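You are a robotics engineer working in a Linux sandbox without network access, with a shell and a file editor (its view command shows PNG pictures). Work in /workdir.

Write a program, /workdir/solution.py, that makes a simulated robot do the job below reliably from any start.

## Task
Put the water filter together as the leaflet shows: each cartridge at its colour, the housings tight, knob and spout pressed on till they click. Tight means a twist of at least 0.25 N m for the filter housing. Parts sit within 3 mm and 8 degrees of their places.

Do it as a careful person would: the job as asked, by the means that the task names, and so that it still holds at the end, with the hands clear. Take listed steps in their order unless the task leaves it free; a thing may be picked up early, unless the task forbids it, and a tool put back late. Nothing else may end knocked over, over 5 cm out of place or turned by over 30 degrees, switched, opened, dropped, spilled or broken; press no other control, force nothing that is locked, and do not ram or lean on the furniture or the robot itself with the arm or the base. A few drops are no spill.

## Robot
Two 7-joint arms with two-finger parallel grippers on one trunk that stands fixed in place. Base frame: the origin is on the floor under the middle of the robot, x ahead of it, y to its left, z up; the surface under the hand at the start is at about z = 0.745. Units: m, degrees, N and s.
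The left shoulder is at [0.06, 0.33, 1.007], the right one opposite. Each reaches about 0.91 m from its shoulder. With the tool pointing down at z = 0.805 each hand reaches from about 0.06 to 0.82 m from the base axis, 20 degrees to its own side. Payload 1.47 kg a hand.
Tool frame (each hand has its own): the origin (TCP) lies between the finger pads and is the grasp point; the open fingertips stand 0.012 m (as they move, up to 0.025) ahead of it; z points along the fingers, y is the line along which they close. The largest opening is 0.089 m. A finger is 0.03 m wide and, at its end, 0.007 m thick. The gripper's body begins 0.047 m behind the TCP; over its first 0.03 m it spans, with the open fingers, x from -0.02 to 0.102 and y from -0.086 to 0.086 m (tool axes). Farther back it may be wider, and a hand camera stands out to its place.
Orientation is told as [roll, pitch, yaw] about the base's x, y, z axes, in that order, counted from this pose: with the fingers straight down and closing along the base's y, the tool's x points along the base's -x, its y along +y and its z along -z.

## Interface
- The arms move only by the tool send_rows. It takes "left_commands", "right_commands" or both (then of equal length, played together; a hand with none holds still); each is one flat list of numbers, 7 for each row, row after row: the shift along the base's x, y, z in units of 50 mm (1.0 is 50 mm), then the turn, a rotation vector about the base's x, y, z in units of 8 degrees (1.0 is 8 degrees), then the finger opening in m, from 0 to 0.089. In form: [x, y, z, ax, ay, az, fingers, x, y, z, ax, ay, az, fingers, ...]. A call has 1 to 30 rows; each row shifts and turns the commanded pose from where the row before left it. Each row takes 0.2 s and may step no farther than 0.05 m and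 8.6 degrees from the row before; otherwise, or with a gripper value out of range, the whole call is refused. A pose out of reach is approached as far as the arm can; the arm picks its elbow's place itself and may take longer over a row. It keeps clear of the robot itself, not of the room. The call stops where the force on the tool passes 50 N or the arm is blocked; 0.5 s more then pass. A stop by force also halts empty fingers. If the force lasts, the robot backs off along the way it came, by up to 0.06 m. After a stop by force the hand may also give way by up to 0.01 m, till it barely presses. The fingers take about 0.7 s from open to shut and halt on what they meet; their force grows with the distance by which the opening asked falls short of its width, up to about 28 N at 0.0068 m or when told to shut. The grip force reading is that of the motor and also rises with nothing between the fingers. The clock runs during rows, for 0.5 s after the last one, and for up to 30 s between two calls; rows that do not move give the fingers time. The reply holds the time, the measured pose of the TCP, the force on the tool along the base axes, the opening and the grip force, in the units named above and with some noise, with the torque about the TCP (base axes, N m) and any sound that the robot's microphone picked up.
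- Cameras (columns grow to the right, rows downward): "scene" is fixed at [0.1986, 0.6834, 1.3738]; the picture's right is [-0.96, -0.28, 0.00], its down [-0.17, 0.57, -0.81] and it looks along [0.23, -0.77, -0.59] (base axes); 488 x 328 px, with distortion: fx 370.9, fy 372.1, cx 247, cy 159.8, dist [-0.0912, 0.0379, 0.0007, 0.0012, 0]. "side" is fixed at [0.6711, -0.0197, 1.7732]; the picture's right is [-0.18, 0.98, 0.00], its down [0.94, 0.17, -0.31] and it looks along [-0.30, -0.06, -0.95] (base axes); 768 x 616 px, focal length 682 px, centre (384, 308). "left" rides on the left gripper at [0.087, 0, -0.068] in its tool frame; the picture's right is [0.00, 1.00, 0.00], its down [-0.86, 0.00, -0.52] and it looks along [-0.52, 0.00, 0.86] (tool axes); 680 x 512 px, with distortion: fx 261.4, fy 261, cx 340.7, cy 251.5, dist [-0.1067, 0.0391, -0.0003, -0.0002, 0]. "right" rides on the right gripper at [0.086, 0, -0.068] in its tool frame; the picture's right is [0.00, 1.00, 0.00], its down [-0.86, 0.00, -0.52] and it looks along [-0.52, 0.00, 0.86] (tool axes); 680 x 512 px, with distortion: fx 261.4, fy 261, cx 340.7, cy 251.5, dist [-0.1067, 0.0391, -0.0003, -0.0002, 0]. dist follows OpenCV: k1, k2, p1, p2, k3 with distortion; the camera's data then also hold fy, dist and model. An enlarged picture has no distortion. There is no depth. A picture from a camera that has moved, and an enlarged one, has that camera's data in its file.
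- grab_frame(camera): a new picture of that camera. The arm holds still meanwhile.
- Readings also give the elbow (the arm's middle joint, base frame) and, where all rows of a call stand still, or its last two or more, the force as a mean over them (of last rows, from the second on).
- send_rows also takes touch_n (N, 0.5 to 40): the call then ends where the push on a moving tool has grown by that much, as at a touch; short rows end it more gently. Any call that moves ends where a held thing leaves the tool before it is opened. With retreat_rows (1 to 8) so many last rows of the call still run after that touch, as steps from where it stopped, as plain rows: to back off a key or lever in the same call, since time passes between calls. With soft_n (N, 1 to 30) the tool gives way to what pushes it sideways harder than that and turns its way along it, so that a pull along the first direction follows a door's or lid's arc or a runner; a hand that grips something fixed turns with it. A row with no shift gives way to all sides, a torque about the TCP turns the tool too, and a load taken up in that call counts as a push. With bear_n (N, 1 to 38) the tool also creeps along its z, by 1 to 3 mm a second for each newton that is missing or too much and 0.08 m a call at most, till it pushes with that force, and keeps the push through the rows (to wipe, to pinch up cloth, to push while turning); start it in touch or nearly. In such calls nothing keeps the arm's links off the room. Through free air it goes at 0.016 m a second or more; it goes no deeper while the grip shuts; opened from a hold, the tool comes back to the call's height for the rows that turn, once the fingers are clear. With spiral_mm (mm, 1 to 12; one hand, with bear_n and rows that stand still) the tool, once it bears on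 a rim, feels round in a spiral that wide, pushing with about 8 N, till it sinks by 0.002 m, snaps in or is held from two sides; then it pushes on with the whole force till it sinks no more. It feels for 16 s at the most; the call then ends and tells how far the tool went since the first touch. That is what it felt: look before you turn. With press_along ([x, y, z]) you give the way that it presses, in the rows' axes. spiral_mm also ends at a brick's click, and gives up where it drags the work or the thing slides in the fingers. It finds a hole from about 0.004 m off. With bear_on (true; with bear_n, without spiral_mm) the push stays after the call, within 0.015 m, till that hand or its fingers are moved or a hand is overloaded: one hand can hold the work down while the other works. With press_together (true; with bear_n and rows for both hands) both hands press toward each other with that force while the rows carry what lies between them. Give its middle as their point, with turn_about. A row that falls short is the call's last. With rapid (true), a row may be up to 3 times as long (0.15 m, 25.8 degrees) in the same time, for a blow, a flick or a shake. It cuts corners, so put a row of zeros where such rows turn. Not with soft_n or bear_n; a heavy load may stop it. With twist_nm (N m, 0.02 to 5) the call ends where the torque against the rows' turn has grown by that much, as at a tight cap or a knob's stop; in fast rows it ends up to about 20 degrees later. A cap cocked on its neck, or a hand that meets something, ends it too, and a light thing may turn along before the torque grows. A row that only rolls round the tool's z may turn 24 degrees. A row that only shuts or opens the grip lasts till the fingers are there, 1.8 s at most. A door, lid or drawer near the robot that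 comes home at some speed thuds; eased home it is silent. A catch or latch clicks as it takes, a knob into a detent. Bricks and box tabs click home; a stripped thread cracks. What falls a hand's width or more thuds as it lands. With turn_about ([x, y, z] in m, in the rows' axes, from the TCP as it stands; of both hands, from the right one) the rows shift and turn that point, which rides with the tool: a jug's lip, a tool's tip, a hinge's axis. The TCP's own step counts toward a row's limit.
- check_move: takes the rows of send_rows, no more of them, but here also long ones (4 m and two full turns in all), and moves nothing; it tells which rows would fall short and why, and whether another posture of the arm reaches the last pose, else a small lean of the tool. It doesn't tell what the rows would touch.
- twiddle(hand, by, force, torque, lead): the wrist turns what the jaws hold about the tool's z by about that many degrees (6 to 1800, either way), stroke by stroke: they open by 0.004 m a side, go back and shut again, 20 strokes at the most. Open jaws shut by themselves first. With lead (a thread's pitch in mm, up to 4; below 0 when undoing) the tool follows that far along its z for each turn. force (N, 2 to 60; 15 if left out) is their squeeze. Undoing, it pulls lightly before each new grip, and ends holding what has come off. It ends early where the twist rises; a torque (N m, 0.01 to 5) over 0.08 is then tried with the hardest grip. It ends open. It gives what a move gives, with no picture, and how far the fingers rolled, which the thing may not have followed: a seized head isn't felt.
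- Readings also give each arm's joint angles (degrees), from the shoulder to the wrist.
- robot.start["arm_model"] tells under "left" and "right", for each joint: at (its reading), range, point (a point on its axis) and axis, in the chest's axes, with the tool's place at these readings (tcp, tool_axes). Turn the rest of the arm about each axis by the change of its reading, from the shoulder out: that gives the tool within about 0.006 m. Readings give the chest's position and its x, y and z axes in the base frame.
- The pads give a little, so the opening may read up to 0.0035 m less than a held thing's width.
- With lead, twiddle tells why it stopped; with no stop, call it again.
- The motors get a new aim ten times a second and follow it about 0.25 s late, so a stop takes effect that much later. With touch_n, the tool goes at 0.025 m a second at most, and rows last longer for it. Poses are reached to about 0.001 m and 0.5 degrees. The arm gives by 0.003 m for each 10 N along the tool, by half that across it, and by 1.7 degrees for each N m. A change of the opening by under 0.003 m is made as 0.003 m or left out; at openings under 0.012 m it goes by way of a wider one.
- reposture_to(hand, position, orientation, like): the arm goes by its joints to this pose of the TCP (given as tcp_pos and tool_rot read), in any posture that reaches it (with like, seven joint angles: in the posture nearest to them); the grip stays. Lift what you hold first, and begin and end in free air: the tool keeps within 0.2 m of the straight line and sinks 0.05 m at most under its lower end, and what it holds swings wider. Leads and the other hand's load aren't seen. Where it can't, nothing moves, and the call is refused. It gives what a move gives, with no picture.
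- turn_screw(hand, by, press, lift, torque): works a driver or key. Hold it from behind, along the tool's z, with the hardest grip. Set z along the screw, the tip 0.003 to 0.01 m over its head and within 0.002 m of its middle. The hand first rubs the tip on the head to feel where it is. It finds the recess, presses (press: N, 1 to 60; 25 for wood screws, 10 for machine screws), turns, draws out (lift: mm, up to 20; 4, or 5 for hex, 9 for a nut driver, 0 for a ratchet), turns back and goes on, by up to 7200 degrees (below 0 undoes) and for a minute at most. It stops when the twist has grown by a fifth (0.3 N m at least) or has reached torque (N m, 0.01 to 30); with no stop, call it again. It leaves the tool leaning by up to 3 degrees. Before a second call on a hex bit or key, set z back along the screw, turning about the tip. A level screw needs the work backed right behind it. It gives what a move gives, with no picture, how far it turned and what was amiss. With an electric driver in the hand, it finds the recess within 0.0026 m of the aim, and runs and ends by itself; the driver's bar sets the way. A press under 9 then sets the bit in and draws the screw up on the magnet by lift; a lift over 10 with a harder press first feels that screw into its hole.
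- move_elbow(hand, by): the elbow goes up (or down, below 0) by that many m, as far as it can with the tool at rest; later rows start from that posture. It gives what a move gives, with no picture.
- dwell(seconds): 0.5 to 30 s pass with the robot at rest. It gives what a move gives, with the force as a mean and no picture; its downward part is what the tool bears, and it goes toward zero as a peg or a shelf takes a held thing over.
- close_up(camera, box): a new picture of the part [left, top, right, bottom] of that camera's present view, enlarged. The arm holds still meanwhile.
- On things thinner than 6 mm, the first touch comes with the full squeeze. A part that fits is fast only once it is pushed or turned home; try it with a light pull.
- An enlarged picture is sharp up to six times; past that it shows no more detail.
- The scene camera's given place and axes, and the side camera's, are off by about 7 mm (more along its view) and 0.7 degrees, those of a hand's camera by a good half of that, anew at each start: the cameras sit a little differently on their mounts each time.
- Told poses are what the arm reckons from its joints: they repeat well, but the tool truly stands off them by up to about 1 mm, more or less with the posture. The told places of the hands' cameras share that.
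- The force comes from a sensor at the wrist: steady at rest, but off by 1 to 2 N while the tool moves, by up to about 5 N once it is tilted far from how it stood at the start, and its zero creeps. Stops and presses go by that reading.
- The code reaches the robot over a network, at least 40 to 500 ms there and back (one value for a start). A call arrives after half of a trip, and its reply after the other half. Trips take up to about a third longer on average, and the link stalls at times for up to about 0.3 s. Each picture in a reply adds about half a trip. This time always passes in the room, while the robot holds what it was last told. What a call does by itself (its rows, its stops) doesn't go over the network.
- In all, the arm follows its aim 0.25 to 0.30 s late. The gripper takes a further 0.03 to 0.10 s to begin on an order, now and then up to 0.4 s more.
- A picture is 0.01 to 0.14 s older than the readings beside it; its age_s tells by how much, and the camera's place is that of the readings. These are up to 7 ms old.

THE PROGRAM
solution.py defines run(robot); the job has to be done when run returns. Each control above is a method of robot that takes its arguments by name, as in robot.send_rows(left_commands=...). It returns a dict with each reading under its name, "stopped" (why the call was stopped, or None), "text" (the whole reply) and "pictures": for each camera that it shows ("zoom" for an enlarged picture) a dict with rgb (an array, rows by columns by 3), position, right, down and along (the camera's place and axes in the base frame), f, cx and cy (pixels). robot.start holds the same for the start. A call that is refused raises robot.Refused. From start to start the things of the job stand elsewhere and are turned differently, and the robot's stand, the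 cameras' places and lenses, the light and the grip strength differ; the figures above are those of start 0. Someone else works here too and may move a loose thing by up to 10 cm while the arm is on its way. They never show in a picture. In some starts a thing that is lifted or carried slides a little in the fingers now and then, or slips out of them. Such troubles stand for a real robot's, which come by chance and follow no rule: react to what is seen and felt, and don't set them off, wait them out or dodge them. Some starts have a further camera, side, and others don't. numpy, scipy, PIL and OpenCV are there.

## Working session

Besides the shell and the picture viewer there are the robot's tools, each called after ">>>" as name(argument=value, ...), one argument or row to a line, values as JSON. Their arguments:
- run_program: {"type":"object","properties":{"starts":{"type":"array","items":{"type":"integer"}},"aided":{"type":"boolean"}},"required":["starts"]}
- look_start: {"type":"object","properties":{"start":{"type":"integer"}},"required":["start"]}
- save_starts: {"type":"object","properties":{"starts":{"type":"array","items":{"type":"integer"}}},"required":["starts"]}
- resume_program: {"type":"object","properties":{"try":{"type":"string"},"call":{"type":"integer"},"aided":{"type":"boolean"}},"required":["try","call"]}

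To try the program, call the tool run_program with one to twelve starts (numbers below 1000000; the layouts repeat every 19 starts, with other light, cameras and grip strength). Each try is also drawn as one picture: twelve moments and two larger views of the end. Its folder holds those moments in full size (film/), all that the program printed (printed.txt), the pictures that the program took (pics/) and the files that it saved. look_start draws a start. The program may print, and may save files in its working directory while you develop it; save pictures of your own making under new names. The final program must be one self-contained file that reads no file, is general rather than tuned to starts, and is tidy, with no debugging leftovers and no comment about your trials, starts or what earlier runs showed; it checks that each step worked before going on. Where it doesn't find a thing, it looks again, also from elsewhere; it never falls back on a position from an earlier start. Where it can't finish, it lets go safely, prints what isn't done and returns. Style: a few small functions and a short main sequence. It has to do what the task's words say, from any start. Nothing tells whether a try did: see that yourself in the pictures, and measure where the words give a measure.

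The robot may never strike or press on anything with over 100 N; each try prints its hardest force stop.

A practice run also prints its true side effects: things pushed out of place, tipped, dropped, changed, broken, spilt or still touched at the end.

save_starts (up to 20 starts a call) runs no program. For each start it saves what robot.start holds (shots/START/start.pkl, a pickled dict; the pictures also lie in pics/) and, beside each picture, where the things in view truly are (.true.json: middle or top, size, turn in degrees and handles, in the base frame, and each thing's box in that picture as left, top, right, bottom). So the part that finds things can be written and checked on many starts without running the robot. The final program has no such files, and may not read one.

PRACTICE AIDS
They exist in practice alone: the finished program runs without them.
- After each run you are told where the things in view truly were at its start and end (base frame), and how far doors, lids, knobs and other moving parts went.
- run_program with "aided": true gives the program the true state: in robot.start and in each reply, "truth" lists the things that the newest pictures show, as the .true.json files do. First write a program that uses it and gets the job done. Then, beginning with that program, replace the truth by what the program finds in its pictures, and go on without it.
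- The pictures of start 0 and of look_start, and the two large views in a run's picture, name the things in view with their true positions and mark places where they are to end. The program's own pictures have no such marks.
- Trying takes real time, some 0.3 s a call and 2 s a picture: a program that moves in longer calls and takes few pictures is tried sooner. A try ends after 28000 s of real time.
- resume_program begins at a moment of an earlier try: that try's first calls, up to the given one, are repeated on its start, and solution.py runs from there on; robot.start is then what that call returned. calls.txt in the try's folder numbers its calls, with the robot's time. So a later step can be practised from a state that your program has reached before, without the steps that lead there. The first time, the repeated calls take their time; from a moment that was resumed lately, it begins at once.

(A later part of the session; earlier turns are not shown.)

View /workdir/view/m1.png

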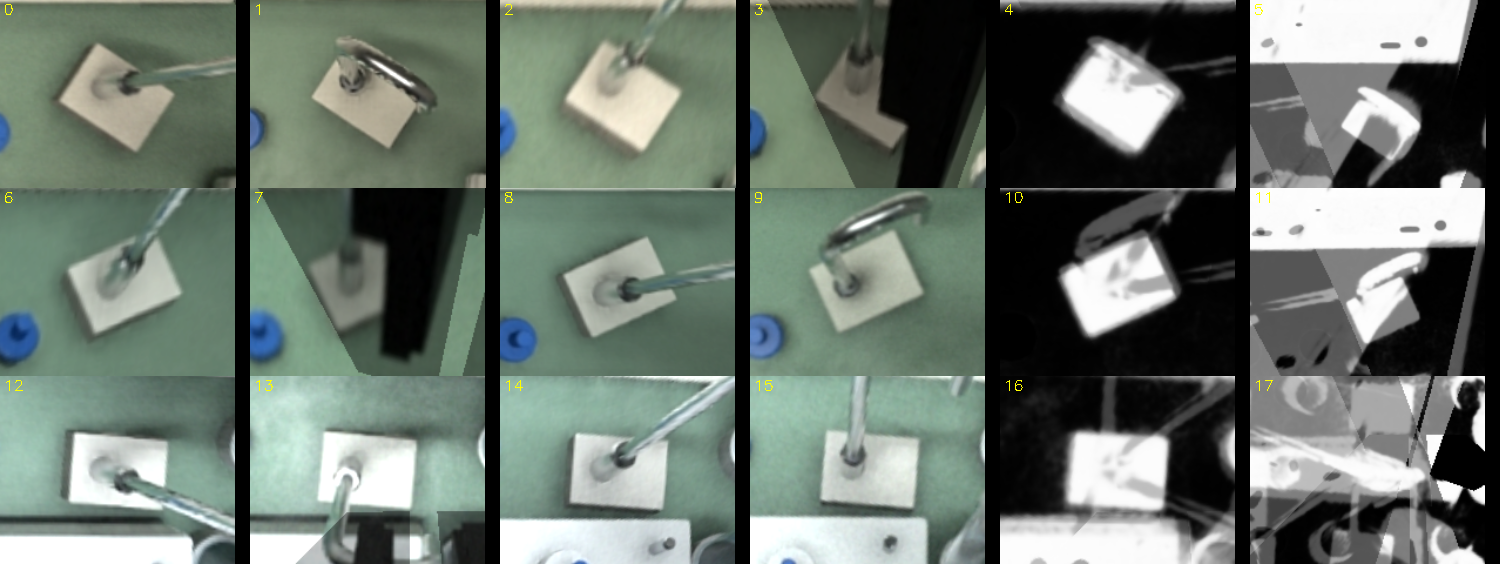

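```bash
cd /workdir && ls && wc -l src/*.py dev/*.py && cat src/a_base.py src/b_arm.py
```

```text
dev
pics
runs
shots
solution.py
src
start0
view
   66 src/a_base.py
  138 src/b_arm.py
   82 src/c_view.py
  118 src/d_shape.py
  102 src/e_parts.py
  147 src/f_bench.py
   31 dev/dims.py
   31 dev/dims2.py
   61 dev/ds.py
    9 dev/hooks.py
   14 dev/lg.py
  653 dev/lib.py
   43 dev/m1.py
   27 dev/m2.py
   24 dev/meas.py
   15 dev/montage.py
    7 dev/t_cal.py
    7 dev/t_cls.py
   24 dev/t_col.py
   25 dev/t_det.py
    8 dev/t_ik.py
    9 dev/t_sp.py
    9 dev/t_stock.py
   14 dev/t_survey.py
   22 dev/t_top.py
   51 dev/x0.py
 1737 total
"""Assembles the water filter: rings, cartridges, stoppers, housings, knob and spout."""
from functools import cached_property

import cv2
import numpy as np
from scipy.spatial import cKDTree
from scipy.spatial.transform import Rotation

TABLE = 0.745
UP = np.array([0.0, 0.0, 1.0])


class Trouble(Exception):
    """A step did not work out."""


# ---------------------------------------------------------------- poses

def unit(v):
    return v / np.maximum(np.linalg.norm(v, axis=-1, keepdims=True), 1e-12)


def turn(vector):
    """The rotation matrix of a rotation vector."""
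    return cv2.Rodrigues(np.asarray(vector, float))[0]


def euler(yaw=0.0, pitch=0.0, roll=0.0):
    return Rotation.from_euler("xyz", [roll, pitch, yaw], degrees=True).as_matrix()


def tool_axes(yaw=0.0, pitch=0.0, roll=0.0):
    return euler(yaw, pitch, roll) * [-1, 1, -1]


def heading(v):
    return np.degrees(np.arctan2(v[1], v[0]))


class Pose:
    """A place p and axes R; `pose @ other` chains poses and `pose(points)` maps points."""

    def __init__(self, p=(0, 0, 0), R=np.eye(3)):
        self.p, self.R = np.array(p, float), np.array(R, float)

    def __matmul__(self, other):
        return Pose(self(other.p), self.R @ other.R)

    def __call__(self, points):
        return np.asarray(points) @ self.R.T + self.p

    def __add__(self, shift):
        return Pose(self.p + shift, self.R)

    def inverse(self):
        return Pose(-self.p @ self.R, self.R.T)

    def nudged(self, step):
        """Shifted by step[:3] and turned by step[3:], in its own axes."""
        return self @ Pose(step[:3], turn(step[3:]))

    @property
    def axis(self):
        return self.R[:, 2]


# ---------------------------------------------------------------- arms

CAMERA = Pose((0.0865, 0, -0.0683), np.transpose([[0, 1, 0], [-0.856, 0, -0.517], [-0.517, 0, 0.856]]))


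def fingertip(opening):
    """How far the fingertips stand ahead of the TCP."""
    return np.sqrt(0.055 ** 2 - (opening / 2 - 0.009) ** 2) - 0.030


class Arm:
    """One arm with its gripper and hand camera."""

    def __init__(self, robot, name):
        self.robot, self.name, self.side = robot, name, 1 if name == "left" else -1
        self.model = {key: np.array(value) for key, value in robot.start["arm_model"][name].items()}
        self.chest = np.array(robot.start["chest position"])
        self.shoulder = self.chest + self.model["point"][0]
        self.state, self.opening, self.clicks = robot.start, 0.089, 0
        self.mount, self.doubt = CAMERA, 0.008      # the camera's pose on the tool and how far it may be off
        self.held, self.hold = None, None           # the thing in the fingers and its pose on the tool
        self.swivel = np.radians(0 if name == "left" else 35)      # keeps the right elbow off the wall

    def read(self, key):
        return np.array(self.state[f"{self.name}_{key}"])

    @property
    def pose(self):
        return Pose(self.read("tcp_pos"), tool_axes(*self.read("tool_rot")[::-1]))

    def call(self, control, **arguments):
        try:
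            self.state = getattr(self.robot, control)(**arguments)
        except self.robot.Refused as refusal:
            raise Trouble(str(refusal)) from None
        self.clicks += any(word in str(self.state.get("heard")) for word in ("snap", "click"))
        return self.state["stopped"]

    def chain(self, joints):
        """The joints' points and axes and the tool's pose at these joint angles (radians)."""
        link, points, axes = Pose(self.chest), [], []
        for angle, point, axis in zip(joints - np.radians(self.model["at"]), self.model["point"], self.model["axis"]):
            points.append(link(point))
            axes.append(link.R @ axis)
            R = turn(axis * angle)
            link = link @ Pose(point - R @ point, R)
        return np.array(points), np.array(axes), link @ Pose(self.model["tcp"], self.model["tool_axes"].T)

    def stretch(self, pose):
        """The distance from shoulder to wrist that a tool pose needs."""
        x, y, z = pose.inverse()(self.shoulder)
        return np.hypot(np.hypot(x, y) - 0.076, z + 0.247)

    def solve(self, pose, joints):
        """Joint angles for a tool pose with the elbow at its swivel, starting from `joints`; or None."""
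        for _ in range(60):
            points, axes, tool = self.chain(joints)
            line = unit(points[4] - points[0])
            left = unit(np.cross(UP, line))
            across = left * np.cos(self.swivel) - np.cross(line, left) * np.sin(self.swivel)
            error = np.r_[pose.p - tool.p, 0.3 * Rotation.from_matrix(pose.R @ tool.R.T).as_rotvec(),
                          0.3 * across @ (points[0] - points[3])]
            if np.abs(error).max() < 2e-4:
                joints = (joints + np.pi) % (2 * np.pi) - np.pi
                low, high = np.radians(self.model["range"].T + [[6], [-6]])
                return joints if np.all((low < joints) & (joints < high)) else None
            elbow = np.cross(axes, points[3] - points) * (np.arange(7) < 3)[:, None]
            wrist = np.cross(axes, points[4] - points) * (np.arange(7) < 4)[:, None]
            share = (points[3] - points[0]) @ line / np.linalg.norm(points[4] - points[0])
            J = np.c_[np.cross(axes, tool.p - points), 0.3 * axes, 0.3 * (elbow - share * wrist) @ across].T
            step = J.T @ np.linalg.solve(J @ J.T + 2e-5 * np.eye(7), error)
            joints = joints + step * min(1, 0.5 / np.abs(step).max())
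        return None

    def posture(self, pose):
        """The elbow-up joint angles for a tool pose, or None if it is out of reach."""
        if self.stretch(pose) > 0.64:
            return None
        bearing = heading(pose.p - 0.2 * pose.axis - self.shoulder)
        roll = (heading(-pose.R[:, 0]) - bearing) % 360 - 180
        lean = 0 if self.side > 0 else 60
        joints = np.radians([-self.side * bearing + lean, lean / 2, -lean, 105, lean / 2, 65, self.side * roll])
        return self.solve(pose, joints)

    def swing(self, pose):
        """Goes through free air to a pose, by the joints, into the posture that `posture` gives."""
        joints = self.posture(pose)
        if joints is None:
            raise Trouble(f"the {self.name} arm does not reach {pose.p.round(2)}")
        angles = Rotation.from_matrix(pose.R * [-1, 1, -1]).as_euler("xyz", degrees=True)
        stopped = self.call("reposture_to", hand=self.name, position=pose.p.tolist(),
                            orientation=angles.tolist(), like=np.degrees(joints).tolist())
        if stopped:
            raise Trouble(stopped)

    def send(self, rows, **options):
        """Sends rows of shift (m) and turn (rad); returns why they were stopped, or None."""
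        flat = [np.r_[np.array(row[:3]) / 0.05, np.degrees(row[3:]) / 8, self.opening] for row in rows]
        return self.call("send_rows", **{f"{self.name}_commands": np.ravel(flat).tolist()}, **options)

    def move(self, *poses, step=0.03, **options):
        """Goes from pose to pose in straight lines; returns why it was stopped, or None."""
        rows = []
        for start, end in zip((self.pose, *poses), poses):
            way = np.r_[end.p - start.p, Rotation.from_matrix(end.R @ start.R.T).as_rotvec()]
            count = int(max(np.linalg.norm(way[:3]) / step, np.linalg.norm(way[3:]) / 0.12)) + 1
            rows += [way / count] * count
        for first in range(0, len(rows), 29):
            if self.send(rows[first:first + 29] + [np.zeros(6)], **options):
                break
        return self.state["stopped"]

    def go(self, *poses, **options):
        """A move that should meet nothing."""
        if self.move(*poses, **options):
            raise Trouble(self.state["stopped"])

    def settle(self, pose):
        """Goes to a pose nearby and corrects what is left of the error."""
        for _ in range(4):
            self.go(pose)
            if np.linalg.norm(pose.p - self.pose.p) < 3e-4 and np.abs(pose.R - self.pose.R).max() < 0.003:
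                return

    def grip(self, opening):
        self.opening = float(np.clip(opening, 0, 0.089))
        self.send([np.zeros(6)])
        return float(self.read("opening"))

    def look(self, close=True):
        """A picture from the hand camera: its middle enlarged, or all of it."""
        if not close:
            return View(self, self.robot.grab_frame(camera=self.name)["pictures"][self.name])
        height, width = self.robot.start["pictures"][self.name]["rgb"].shape[:2]
        box = [width // 4, height // 4, 3 * width // 4, 3 * height // 4]
        return View(self, self.robot.close_up(camera=self.name, box=box)["pictures"]["zoom"])
```

```bash
cd /workdir && cat src/c_view.py src/d_shape.py
```

```text
# ---------------------------------------------------------------- pictures

def grid(*spans, step):
    """Points that fill a box, given as one (low, high) span for each axis."""
    ticks = [np.linspace(low, high, int(np.ceil((high - low) / step - 1e-6)) + 1) for low, high in spans]
    return np.stack(np.meshgrid(*ticks, indexing="ij"), -1).reshape(-1, len(spans))


# log(red / green), log(blue / green) and log(green), each less the table's
COLOURS = dict(table=(0, 0, 0), white=(0.16, 0.08, 0.2), grey=(0.15, 0.09, -0.45), black=(0.11, 0.1, -1.25),
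               red=(0.8, 0.06, -0.6), orange=(0.48, -0.26, -0.35), tan=(0.29, -0.18, 0), brown=(0.34, 0.02, -0.8),
               blue=(-0.33, 0.58, -0.55), green=(-0.4, -0.21, -0.25), glass=(-0.05, 0.18, -0.4))


class View:
    """A picture from a hand camera, with the state that the hand was in."""

    def __init__(self, arm, picture):
        self.arm, self.tool, self.opening = arm, arm.pose, float(arm.read("opening"))
        self.focal = np.array([picture["f"], picture.get("fy", picture["f"])])
        self.centre, self.radial = np.array([picture["cx"], picture["cy"]]), picture.get("dist", (0, 0))[:2]
        rgb = picture["rgb"].astype(np.float32)
        self.size = np.array(rgb.shape[1::-1])
        self.image = cv2.GaussianBlur(np.log(rgb + 4 + 0.15 * np.median(rgb)), (0, 0), 0.9)

    @property
    def camera(self):
        return self.tool @ self.arm.mount

    def project(self, points):
        local = self.camera.inverse()(points)
        flat = np.clip(local[..., :2] / np.maximum(local[..., 2:], 1e-3), -3, 3)
        square = (flat ** 2).sum(-1, keepdims=True)
        return flat * (1 + self.radial[0] * square + self.radial[1] * square ** 2) * self.focal + self.centre

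    def sees(self, points):
        """Which points lie in the picture and not behind the gripper."""
        pixels, eye, margin = self.project(points), self.arm.mount.p, self.arm.doubt
        seen = np.all((pixels > 4) & (pixels < self.size - 5), -1)
        way = self.tool.inverse()(points) - eye
        for x in (0.015, -0.015):
            share = (x - eye[0]) / np.minimum(way[..., 0], -1e-6)
            out = np.abs(eye[1] + share * way[..., 1]) - self.opening / 2
            back = fingertip(self.opening) - eye[2] - share * way[..., 2]
            finger = (back > -margin) & (out > -margin) & (out < 0.009 + 0.55 * back + margin)
            seen &= (share > 1) | ~(finger | (back > fingertip(self.opening) + 0.040))
        return seen

    @staticmethod
    def sample(image, pixels):
        return cv2.remap(image, pixels.astype(np.float32), None, cv2.INTER_LINEAR, borderMode=cv2.BORDER_REPLICATE)

    @cached_property
    def shares(self):
        """For each named colour, a picture of how well the pixels match it."""
        tint = self.image @ np.float32([[1, 0, 0], [-1, -1, 1], [0, 1, 0]])
        cloth = grid((0.3, 0.85), (-0.45, 0.5), (TABLE, TABLE), step=0.007)
        cloth = self.sample(tint, self.project(cloth[self.sees(cloth)])[None])[0]
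        pallor = cloth[:, 0] + cloth[:, 1]
        tint = tint - np.median(cloth[pallor < np.percentile(pallor, 5) + 0.1], 0)
        odds = np.array([-(((tint - np.float32(colour)) / np.float32([0.08, 0.08, 0.45])) ** 2).sum(-1)
                         for colour in COLOURS.values()])
        odds = np.exp(odds - odds.max(0))
        return dict(zip(COLOURS, odds / odds.sum(0)))

    def edges(self, points, tangents, reach):
        """Looks for edges within `reach` across an outline; gives their pixels, their normals and which were found."""
        pixels = self.project(points)
        normals = unit(self.project(points + 1e-4 * tangents) - pixels)[:, ::-1] * [1, -1]
        scale = self.focal[0] / np.median(self.camera.inverse()(points)[:, 2])
        width = max(2, round(reach * scale))
        steps = np.arange(-width - 2, width + 3)
        lines = pixels[:, None] + steps[:, None] * normals[:, None]
        profile = sum(self.sample(self.image, lines + side * normals[:, None, ::-1] * [1, -1]) for side in (-2, 0, 2))
        slope = np.linalg.norm(profile[:, 2:] - profile[:, :-2], axis=-1) / 3
        before, peak, after = slope[:, :-2], slope[:, 1:-1], slope[:, 2:]
        worth = np.sqrt(peak) * (peak > before) * (peak >= after) * (peak > 0.06) / (1 + (steps[2:-2] / width) ** 2)
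        best = np.arange(len(points)), worth.argmax(1)
        offset = steps[2:-2][best[1]] + (after - before)[best] / (2 * np.abs(2 * peak - before - after)[best] + 1e-6)
        return pixels + offset[:, None] * normals, normals / scale, worth[best] > 0


# ---------------------------------------------------------------- shapes

def circle(radius, z, x=0.0, y=0.0):
    angles = np.linspace(0, 2 * np.pi, int(24 + 1500 * radius))
    return np.c_[x + radius * np.cos(angles), y + radius * np.sin(angles), z + 0 * angles]


def stroke(*corners, step=0.003):
    """Points along a line through these corners."""
    pieces = [np.linspace(a, b, int(np.linalg.norm(np.subtract(a, b)) / step) + 1, endpoint=False)
              for a, b in zip(corners, corners[1:])]
    return np.vstack(pieces + [corners[-1]])


def rectangle(x, y, z):
    return [stroke((x[i], y[0], z), (x[i], y[1], z)) for i in (0, 1)] + \
           [stroke((x[0], y[i], z), (x[1], y[i], z)) for i in (0, 1)]


def rod(radius, low, high, x=0.0, y=0.0):
    """An upright cylinder, as its two ends and its radius."""
    return x, y, low, x, y, high, radius


def hidden(points, eye, rods):
    """Which points lie behind one of the rods."""
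    axes, lengths = unit(rods[:, 3:6] - rods[:, :3]), np.linalg.norm(rods[:, 3:6] - rods[:, :3], axis=1)
    start, way = points[:, None] - rods[:, :3], (eye - points)[:, None]
    height, climb = (start * axes).sum(-1), (way * axes).sum(-1) + 1e-9
    first, last = np.clip(np.sort([(3e-4 - height) / climb, (lengths - 3e-4 - height) / climb], 0), 0, 1)
    start, way = start - height[..., None] * axes, way - climb[..., None] * axes
    nearest = np.clip(-(start * way).sum(-1) / (way * way).sum(-1), first, last)
    return np.any((first < last) & (np.linalg.norm(start + nearest[..., None] * way, axis=-1) < rods[:, 6] - 3e-4), 1)


class Shape:
    """A kind of thing: the rods that make it up, its sharp edges and the ways in which it may rest."""

    def __init__(self, name, rods, lines, rests=()):
        self.name, self.rods, self.lines, self.rests = name, np.array(rods), lines, rests
        self.length = self.rods[:, 5].max()

    @cached_property
    def cloud(self):
        """Points that fill the rods."""
        ends, radius = self.rods[:, :6].reshape(-1, 3), self.rods[:, 6].max()
        points = grid(*np.c_[ends.min(0) - radius, ends.max(0) + radius], step=0.003)
        return points[hidden(points, points + 1e-6, self.rods + [0, 0, -0.001, 0, 0, 0.001, 0.001])]

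    def outline(self, eye):
        """Points and tangents of the edges and of the rods' contours, as seen from `eye`."""
        lines = list(self.lines)
        for a, b, radius in zip(self.rods[:, :3], self.rods[:, 3:6], self.rods[:, 6]):
            across = np.cross(unit(b - a), eye - a)
            sine = min(1, radius / np.linalg.norm(across))
            toward, across = np.cross(unit(across), unit(b - a)) * sine, unit(across) * np.sqrt(1 - sine ** 2)
            if sine < 0.8 and np.linalg.norm(b - a) > 0.005:
                lines += [stroke(a, b) + radius * (toward + side * across) for side in (1, -1)]
        return np.vstack([(line[1:] + line[:-1]) / 2 for line in lines]), \
            unit(np.vstack([np.diff(line, axis=0) for line in lines]))


class Thing:
    """A shape at a pose."""

    def __init__(self, shape, pose):
        self.shape, self.pose = shape, pose

    @property
    def rods(self):
        rods = self.shape.rods
        return np.c_[self.pose(rods[:, :3]), self.pose(rods[:, 3:6]), rods[:, 6]]

    @property
    def middle(self):
        return self.pose((0, 0, self.shape.length / 2))

    def match(self, view, reach, others=()):
        """Pairs the visible outline with edges in a picture; a list that is empty if too little is in sight."""
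        points, tangents = self.shape.outline(self.pose.inverse()(view.camera.p))
        rods = np.vstack([thing.rods for thing in (self, *others)])
        seen = view.sees(self.pose(points)) & ~hidden(self.pose(points), view.camera.p, rods)
        if seen.sum() < 12:
            return []
        return [(view, points[seen], *view.edges(self.pose(points[seen]), tangents[seen] @ self.pose.R.T, reach))]

    def adjust(self, matches, frame, spread, tolerance):
        """Brings the outline onto the matched edges; gives the share of it that then lies on them.

        `spread` tells how far the thing may shift along and turn about the axes of `frame`;
        six more numbers tell the same for the camera on its mount.
        """
        if not matches:
            return 0.0
        arm, start, spread = matches[0][0].arm, frame.inverse() @ self.pose, np.r_[spread, np.zeros(6)][:12]
        mount, free = arm.mount, np.eye(12)[spread > 0] * spread

        def misses(steps):
            self.pose, arm.mount = frame.nudged((steps @ free)[:6]) @ start, mount.nudged((steps @ free)[6:])
            return np.concatenate([np.where(found, ((view.project(self.pose(points)) - pixels) * normals).sum(1), 1)
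                                   for view, points, pixels, normals, found in matches]) / tolerance

        steps = np.zeros(len(free))
        for _ in range(5):
            miss = misses(steps)
            slopes = np.transpose([(misses(steps + 1e-3 * step) - miss) / 1e-3 for step in np.eye(len(free))])
            weighted = 0.2 * slopes.T / (1 + miss ** 2)
            steps -= np.linalg.solve(weighted @ slopes + np.eye(len(free)), weighted @ miss + steps)
        return np.mean(np.abs(misses(steps)) < 2)

    def fit(self, views, frame, spread, reach=0.003, others=()):
        """Matches and adjusts from coarse to fine."""
        fine = max(0.0007, 2 * np.linalg.norm(views[0].camera.p - self.pose.p) / views[0].focal[0])
        for reach in np.geomspace(max(reach, fine), fine, 4):
            support = self.adjust(sum((self.match(view, reach, others) for view in views), []), frame, spread, reach / 4)
        return support
```

```bash
cd /workdir && cat src/e_parts.py src/f_bench.py
```

```text
# ---------------------------------------------------------------- the parts
# A mark is (colours, inside, outside): these colours show at the level points `inside`, and less at `outside`.
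# A rest is (the shape's pose, the yaws to try, its marks about that pose's foot).

def disc(z, outer, inner=0.0):
    points = grid((-outer, outer), (-outer, outer), (z, z), step=0.001)
    return points[np.abs(np.hypot(points[:, 0], points[:, 1]) - (outer + inner) / 2) <= (outer - inner) / 2]


def blob(colours, z, radius, hole=0.0):
    return colours, disc(z, radius, hole), disc(z, radius + 0.006, radius)


def patch(colours, z, x, y, rim=0.006):
    points = grid((x[0] - rim, x[1] + rim), (y[0] - rim, y[1] + rim), (z, z), step=rim / 4)
    inside = np.all((points[:, :2] >= (x[0], y[0])) & (points[:, :2] <= (x[1], y[1])), 1)
    return colours, points[inside], points[~inside]


def upright(z, *marks, yaws=(0,)):
    return Pose((0, 0, z)), yaws, marks


def lying(length, radius, *marks):
    return Pose((-length / 2, 0, TABLE + radius), euler(pitch=90)), range(0, 360, 6), marks


def cartridge(name, side, top):
    return Shape(name, [rod(0.017, 0, 0.095)], [circle(0.017, 0), circle(0.017, 0.095), circle(0.0079, 0.095)],
                 [upright(TABLE, blob(top, 0.095, 0.017), blob(side, 0.05, 0.017), blob(side, 0.01, 0.017))])


PALE = "white grey"
BOSSES, KNOB_PIN, SPOUT_PIN = ((0, 0.085), (0, 0), (0, -0.085)), (-0.026, -0.163), (0.024, -0.163)
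POSTS = [(0.0195, 0, 0.0117, *boss) for boss in BOSSES] + [(0.006, 0.0117, 0.0282, *boss) for boss in BOSSES] + \
        [(0.004, 0, 0.0102, *KNOB_PIN), (0.005, 0, 0.014, *SPOUT_PIN)]
MANIFOLD = Shape(
    "manifold", [rod(*post) for post in POSTS],
    [circle(radius, top, x, y) for radius, _, top, x, y in POSTS] +
    [line for _, y in BOSSES for line in rectangle((-0.044, -0.030), (y - 0.025, y + 0.025), 0)],
    [upright(TABLE + 0.030, patch(PALE, 0, (-0.05, 0.05), (-0.195, 0.125)),
             ("blue glass", *(np.vstack([points + (*boss, 0) for boss in BOSSES]) for points in blob("", 0.024, 0.007)[1:])),
             yaws=range(-90, 90, 2))])
RING = Shape("ring", [rod(0.0275, 0, 0.004)], [circle(0.0275, 0), circle(0.0275, 0.004), circle(0.0215, 0.004)],
             [upright(TABLE + 0.011, blob("red", 0.002, 0.0275, 0.0215),
                      ("red", disc(0.002, 0.0275, 0.0215), disc(0.002, 0.018)))])
CARTRIDGES = {"white": cartridge("sediment cartridge", PALE, PALE),
              "black": cartridge("carbon cartridge", "black", "black grey"),
              "orange": cartridge("ceramic cartridge", "orange", "orange tan")}
STOPPER = Shape("stopper", [rod(0.0192, 0.007, 0.0097), rod(0.007, 0.0097, 0.0233)],
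                [circle(0.0192, 0.007), circle(0.0192, 0.0097), circle(0.017, 0.0123), circle(0.007, 0.0233)],
                [upright(TABLE, blob("blue", 0.01, 0.019))])
HOUSING = Shape("housing", [rod(0.027, 0, 0.012), rod(0.024, 0.012, 0.122), rod(0.0245, 0.122, 0.139)],
                [circle(0.027, 0), circle(0.027, 0.012), circle(0.0245, 0.122), circle(0.0245, 0.139)],
                [upright(TABLE, blob(PALE, 0.138, 0.0245), blob("glass", 0.07, 0.024), blob("glass " + PALE, 0.008, 0.027)),
                 lying(0.14, 0.026, patch("glass", 0, (-0.056, 0.05), (-0.023, 0.023)),
                       patch(PALE, 0.012, (0.052, 0.07), (-0.022, 0.022)),
                       patch(PALE, 0.012, (-0.07, -0.058), (-0.024, 0.024)))])
KNOB = Shape("knob", [rod(0.013, 0, 0.018)], [circle(0.013, 0), circle(0.013, 0.018), circle(0.011, 0.02)],
             [upright(TABLE, blob("green", 0.012, 0.013))])
PIPE = [(0, 0, 0.025)] + [(0.03 - 0.03 * np.cos(a), 0, 0.124 + 0.03 * np.sin(a)) for a in np.linspace(0, np.pi, 9)] + \
       [(0.06, 0, 0.117)]
SPOUT = Shape("spout", [rod(0.0106, 0, 0.025)] + [(*a, *b, 0.006) for a, b in zip(PIPE, PIPE[1:])],
              [circle(0.0106, 0.025), circle(0.006, 0.117, 0.06)],
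              [(Pose((0, 0, TABLE + 0.010), euler(pitch=2)), range(0, 360, 4),
                [patch(PALE, 0, (-0.025, 0.055), (-0.03, 0.03)), patch("black " + PALE, 0.15, (0.015, 0.055), (-0.005, 0.005))])])
BOARD = [(0, -0.21, 0), (0.19, -0.21, 0.265), (0.19, 0.21, 0.265), (0, 0.21, 0)]
LEAFLET = Shape("leaflet", [rod(0.001, 0, 0.001)], [stroke(BOARD[i - 1], BOARD[i], step=0.01) for i in (0, 1, 3)],
                [upright(TABLE, (PALE, grid((0, 0.14), (-0.21, 0.21), (0, 0), step=0.004), np.vstack(
                    [grid(x, y, (0, 0), step=0.004) for x, y in (((-0.012, 0), (-0.21, 0.21)), ((0, 0.02), (0.21, 0.25)),
                                                                 ((0, 0.02), (-0.25, -0.21)))])), yaws=range(-30, 30, 2))])


def plane(views, colours, xs, ys, z):
    """A map of how much these colours show at a level plane, as a mean over the views."""
    points = np.dstack(np.meshgrid(xs, ys, z, indexing="ij"))
    seen = [view.sees(points) for view in views]
    shares = [view.sample(sum(view.shares[name] for name in colours.split()), view.project(points)) for view in views]
    return np.float32(np.sum(np.multiply(seen, shares), 0) / np.maximum(np.sum(seen, 0), 1))


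def scan(views, shape, low, high, step, count=1, apart=0.025):
    """The best matches of a shape's marks between two corners, as (score, thing), best first."""
    found = []
    for rest, yaws, marks in shape.rests:
        rim = int(max(np.hypot(*points[:, :2].T).max() for _, _, points in marks) / step) + 2
        xs, ys = (np.arange(low[i] - rim * step, high[i] + rim * step, step) for i in (0, 1))
        scores, bins = 1, (np.arange(-rim, rim + 2) - 0.5) * step
        for colours, *sides in marks:
            picture = plane(views, colours, xs, ys, rest.p[2] + sides[0][0, 2])
            kernels = [np.subtract(*(np.histogram2d(*(side @ euler(yaw).T)[:, :2].T, bins)[0] / len(side) for side in sides))
                       for yaw in yaws]
            scores *= np.clip([cv2.filter2D(picture, -1, kernel)[rim:-rim, rim:-rim] for kernel in kernels], 0.01, 1)
        best = scores.max(0) ** (1 / len(marks))
        for _ in range(count):
            i, j = np.unravel_index(best.argmax(), best.shape)
            pose = Pose((xs[i + rim], ys[j + rim], 0), euler(yaws[scores[:, i, j].argmax()])) @ rest
            found.append((best[i, j], Thing(shape, pose)))
            cv2.circle(best, (j, i), int(apart / step), -1, -1)
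    return sorted(found, key=lambda pair: -pair[0])


# ---------------------------------------------------------------- the bench

KIT = {RING: 3, STOPPER: 3, HOUSING: 3, KNOB: 1, SPOUT: 1, **{shape: 1 for shape in list(CARTRIDGES.values())[::-1]}}
ON_TABLE = (0.003, 0.003, 0, 0, 0, 0.05)      # how a thing on the table may differ from a first guess


def likely(views, candidates, others=(), reach=0.005):
    """Fits the candidates of a scan to the edges in the views; gives the likely ones, best first."""
    ranked = [(score, thing.fit(views, Pose(thing.middle), ON_TABLE, reach, others), thing)
              for score, thing in candidates if score > 0.15]
    return [thing for _, support, thing in sorted(ranked, key=lambda r: -r[0] * r[1] ** 2) if support > 0.35]


def leaflet_clouds(views, low):
    """Points on each leaflet that leans at the back of the table."""
    board = grid((0, 1), (-0.21, 0.21), step=0.015) @ [np.subtract(BOARD[1], BOARD[0]), (0, 1, 0)]
    for score, leaflet in scan(views, LEAFLET, low, (0.93, 0.75), 0.004, 2, apart=0.35):
        if score > 0.55:
            leaflet.fit(views, leaflet.pose, (0.005, 0.01, 0, 0, 0, 0.03), reach=0.015)
            yield leaflet.pose(board)


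def overlap(thing, other):
    """Whether two things would take up the same room."""
    return np.mean(cKDTree(other.pose(other.shape.cloud)).query(thing.pose(thing.shape.cloud))[0] < 0.003) > 0.08


def gripper_cloud(opening):
    """Points that fill the gripper, its camera and the wrist, in the tool frame."""
    tip, half = fingertip(opening), opening / 2
    finger = np.vstack([grid((-0.015, 0.015), (half, half + 0.007), (tip - 0.009, tip), step=0.006),
                        grid((-0.015, 0.015), (half, half + 0.013), (tip - 0.039, tip - 0.009), step=0.008),
                        stroke((0, half + 0.020, tip - 0.040), (0, half + 0.046, -0.062), step=0.006),
                        grid((-0.007, 0.007), (half + 0.030, half + 0.046), (-0.080, -0.060), step=0.008)])
    body = grid((-0.037, 0.037), (-0.051, 0.051), (-0.156, -0.046), step=0.015)
    body[:, 0] *= np.interp(body[:, 2], (-0.156, -0.046), (1, 0.68))
    return np.vstack([finger, finger * [1, -1, 1], body,
                      grid((-0.056, -0.03), (-0.018, 0.018), (-0.12, -0.08), step=0.014),
                      grid((0.073, 0.108), (-0.013, 0.013), (-0.097, -0.064), step=0.013),
                      stroke((0.09, 0, -0.097), (0.04, 0, -0.15), step=0.01),
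                      *(circle(0.05, z)[::4] for z in np.arange(-0.29, -0.15, 0.02))])


class Bench:
    """The table with all that is on it, and the two arms that work there."""

    def __init__(self, robot):
        self.arms = Arm(robot, "left"), Arm(robot, "right")
        self.manifold, self.loose, self.fitted = None, [], []
        self.wall, self.clutter = -0.35, np.zeros((0, 3))

    def survey(self):
        """Pictures of the whole table, from two sides with each hand."""
        views = []
        for arm in self.arms:
            self.rise(arm)
            arm.grip(0.012)
        for x, y, z, yaw, pitch in ((0.60, 0.20, 1.09, 180, 15), (0.40, 0.17, 1.11, 20, 0)):
            for arm in self.arms:
                arm.swing(Pose((x, arm.side * y, z), tool_axes(arm.side * yaw, pitch)))
                arm.go(arm.pose)
            views += [arm.look(close=False) for arm in self.arms]
        return views

    def take_stock(self, views):
        """Finds the table's edges and the parts that are not fitted yet."""
        xs, ys = np.arange(0.2, 1.0, 0.004), np.arange(-0.7, 0.7, 0.004)
        cloth = plane(views, "table", xs, ys, TABLE) > 0.4
        xs, ys = xs[np.argmax(cloth.mean(1) > 0.2):], ys[np.argmax(cloth.mean(0) > 0.2):]
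        self.wall, self.loose = ys[0] - 0.03, []
        for shape, count in KIT.items():
            count -= sum(thing.shape is shape for thing in self.fitted)
            for thing in likely(views, scan(views, shape, (xs[0], ys[0]), (0.88, 0.55), 0.003, count + 3) if count else []):
                if count and not any(overlap(thing, other) for other in self.loose + self.fitted):
                    self.loose.append(thing)
                    count -= 1
        self.map_clutter(views, xs[3:], ys[3:])

    def map_clutter(self, views, xs, ys):
        """Notes whatever else is in the way: what all views show to stand on the table, and the leaflets."""
        points, filled = [], np.ones((len(xs), len(ys)), bool)
        for z in TABLE + np.arange(0.008, 0.2, 0.008):
            colours = "black red orange tan brown blue" + " white grey" * int(z < TABLE + 0.01)
            filled = (plane(views, colours, xs, ys, z) > 0.8) & (cv2.dilate(np.uint8(filled), None) > 0)
            points += [(xs[i], ys[j], z) for i, j in np.argwhere(filled)]
        known = cKDTree(np.vstack([thing.pose(thing.shape.cloud) for thing in (self.manifold, *self.loose, *self.fitted)]))
        self.clutter = np.vstack([np.array(points)[known.query(points, distance_upper_bound=0.012)[0] > 1],
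                                  self.manifold.pose(grid((-0.05, 0.05), (-0.195, 0.125), (-0.028, 0), step=0.005)),
                                  *leaflet_clouds(views, (self.manifold.pose.p[0] + 0.07, ys[0]))])

    def obstacles(self, *apart):
        """Points that fill everything on the table but these things."""
        things = [thing for thing in self.loose + self.fitted if thing not in apart]
        return np.vstack([self.clutter] + [thing.pose(thing.shape.cloud) for thing in things])

    def way_up(self, arm, pose):
        """The poses that lead from this one to where the arm can swing freely with what it holds."""
        hang = 0 if arm.held is None else np.ptp((pose @ arm.hold)(arm.held.shape.cloud)[:, 2])
        way = [pose]
        while way[-1].p[2] < max(1.05, 0.96 + hang):
            pose = way[-1] + 0.025 * UP
            while arm.stretch(pose) > 0.635:
                pose += 0.004 * unit((arm.shoulder - pose.p) * [1, 1, 0])
            way.append(pose)
        return way + [way[-1] + (0, max(0, self.wall + 0.17 - way[-1].p[1]), 0)]

    def rise(self, arm):
        way = self.way_up(arm, arm.pose)
        if np.linalg.norm(way[-1].p - way[0].p) > 0.01:
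            arm.go(*way[1:])

    def travel(self, arm, pose):
        """Goes to a pose by way of the free air above the table."""
        self.rise(arm)
        way = self.way_up(arm, pose)
        arm.swing(way[-1])
        arm.go(*way[-2::-1])

    def make_room(self, worker):
        """Parks the other arm out of the way."""
        for arm in self.arms:
            park = Pose((0.28, 0.42 if arm.side > 0 else self.wall + 0.18, 1.12), tool_axes(arm.side * 70))
            if arm is not worker and np.linalg.norm(arm.pose.p - park.p) > 0.02:
                self.travel(arm, park)

    def calibrate(self, arm):
        """Finds how the camera truly sits on the hand, from views of the manifold all round."""
        self.make_room(arm)
        views, matches = [], []
        for yaw, aside, height in ((45, 0, 0.19), (135, 0.11, 0.25), (225, 0, 0.19), (315, 0.11, 0.21)):
            middle = self.manifold.pose((0, arm.side * aside - 0.01, 0))
            R = tool_axes(heading(middle - arm.shoulder) + arm.side * yaw)
            arm.swing(self.way_up(arm, Pose(middle + 0.03 * R[:, 0] + height * UP, R))[-1])
            arm.go(arm.pose + (middle[2] + height - arm.pose.p[2]) * UP)
            views.append(arm.look())
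            _, seen = scan(views[-1:], MANIFOLD, self.manifold.pose.p - 0.02, self.manifold.pose.p + 0.02, 0.002)[0]
            seen.fit(views[-1:], seen.pose, (0.005, 0.005, 0.005, 0.005, 0.005, 0.03), 0.005, self.loose)
            matches += seen.match(views[-1], 0.001, self.loose)
            self.rise(arm)
        spread = (0.005, 0.005, 0, 0, 0, 0.03, 0.005, 0.005, 0.005, 0.008, 0.008, 0.008)
        for tolerance in (0.01, 0.003, 0.001):
            self.manifold.adjust(matches, self.manifold.pose, spread, tolerance)
        if self.manifold.fit(views, self.manifold.pose, spread, 0.001, self.loose) < 0.4:
            raise Trouble(f"the {arm.name} camera does not show the manifold clearly")
        arm.doubt = 0.003
```

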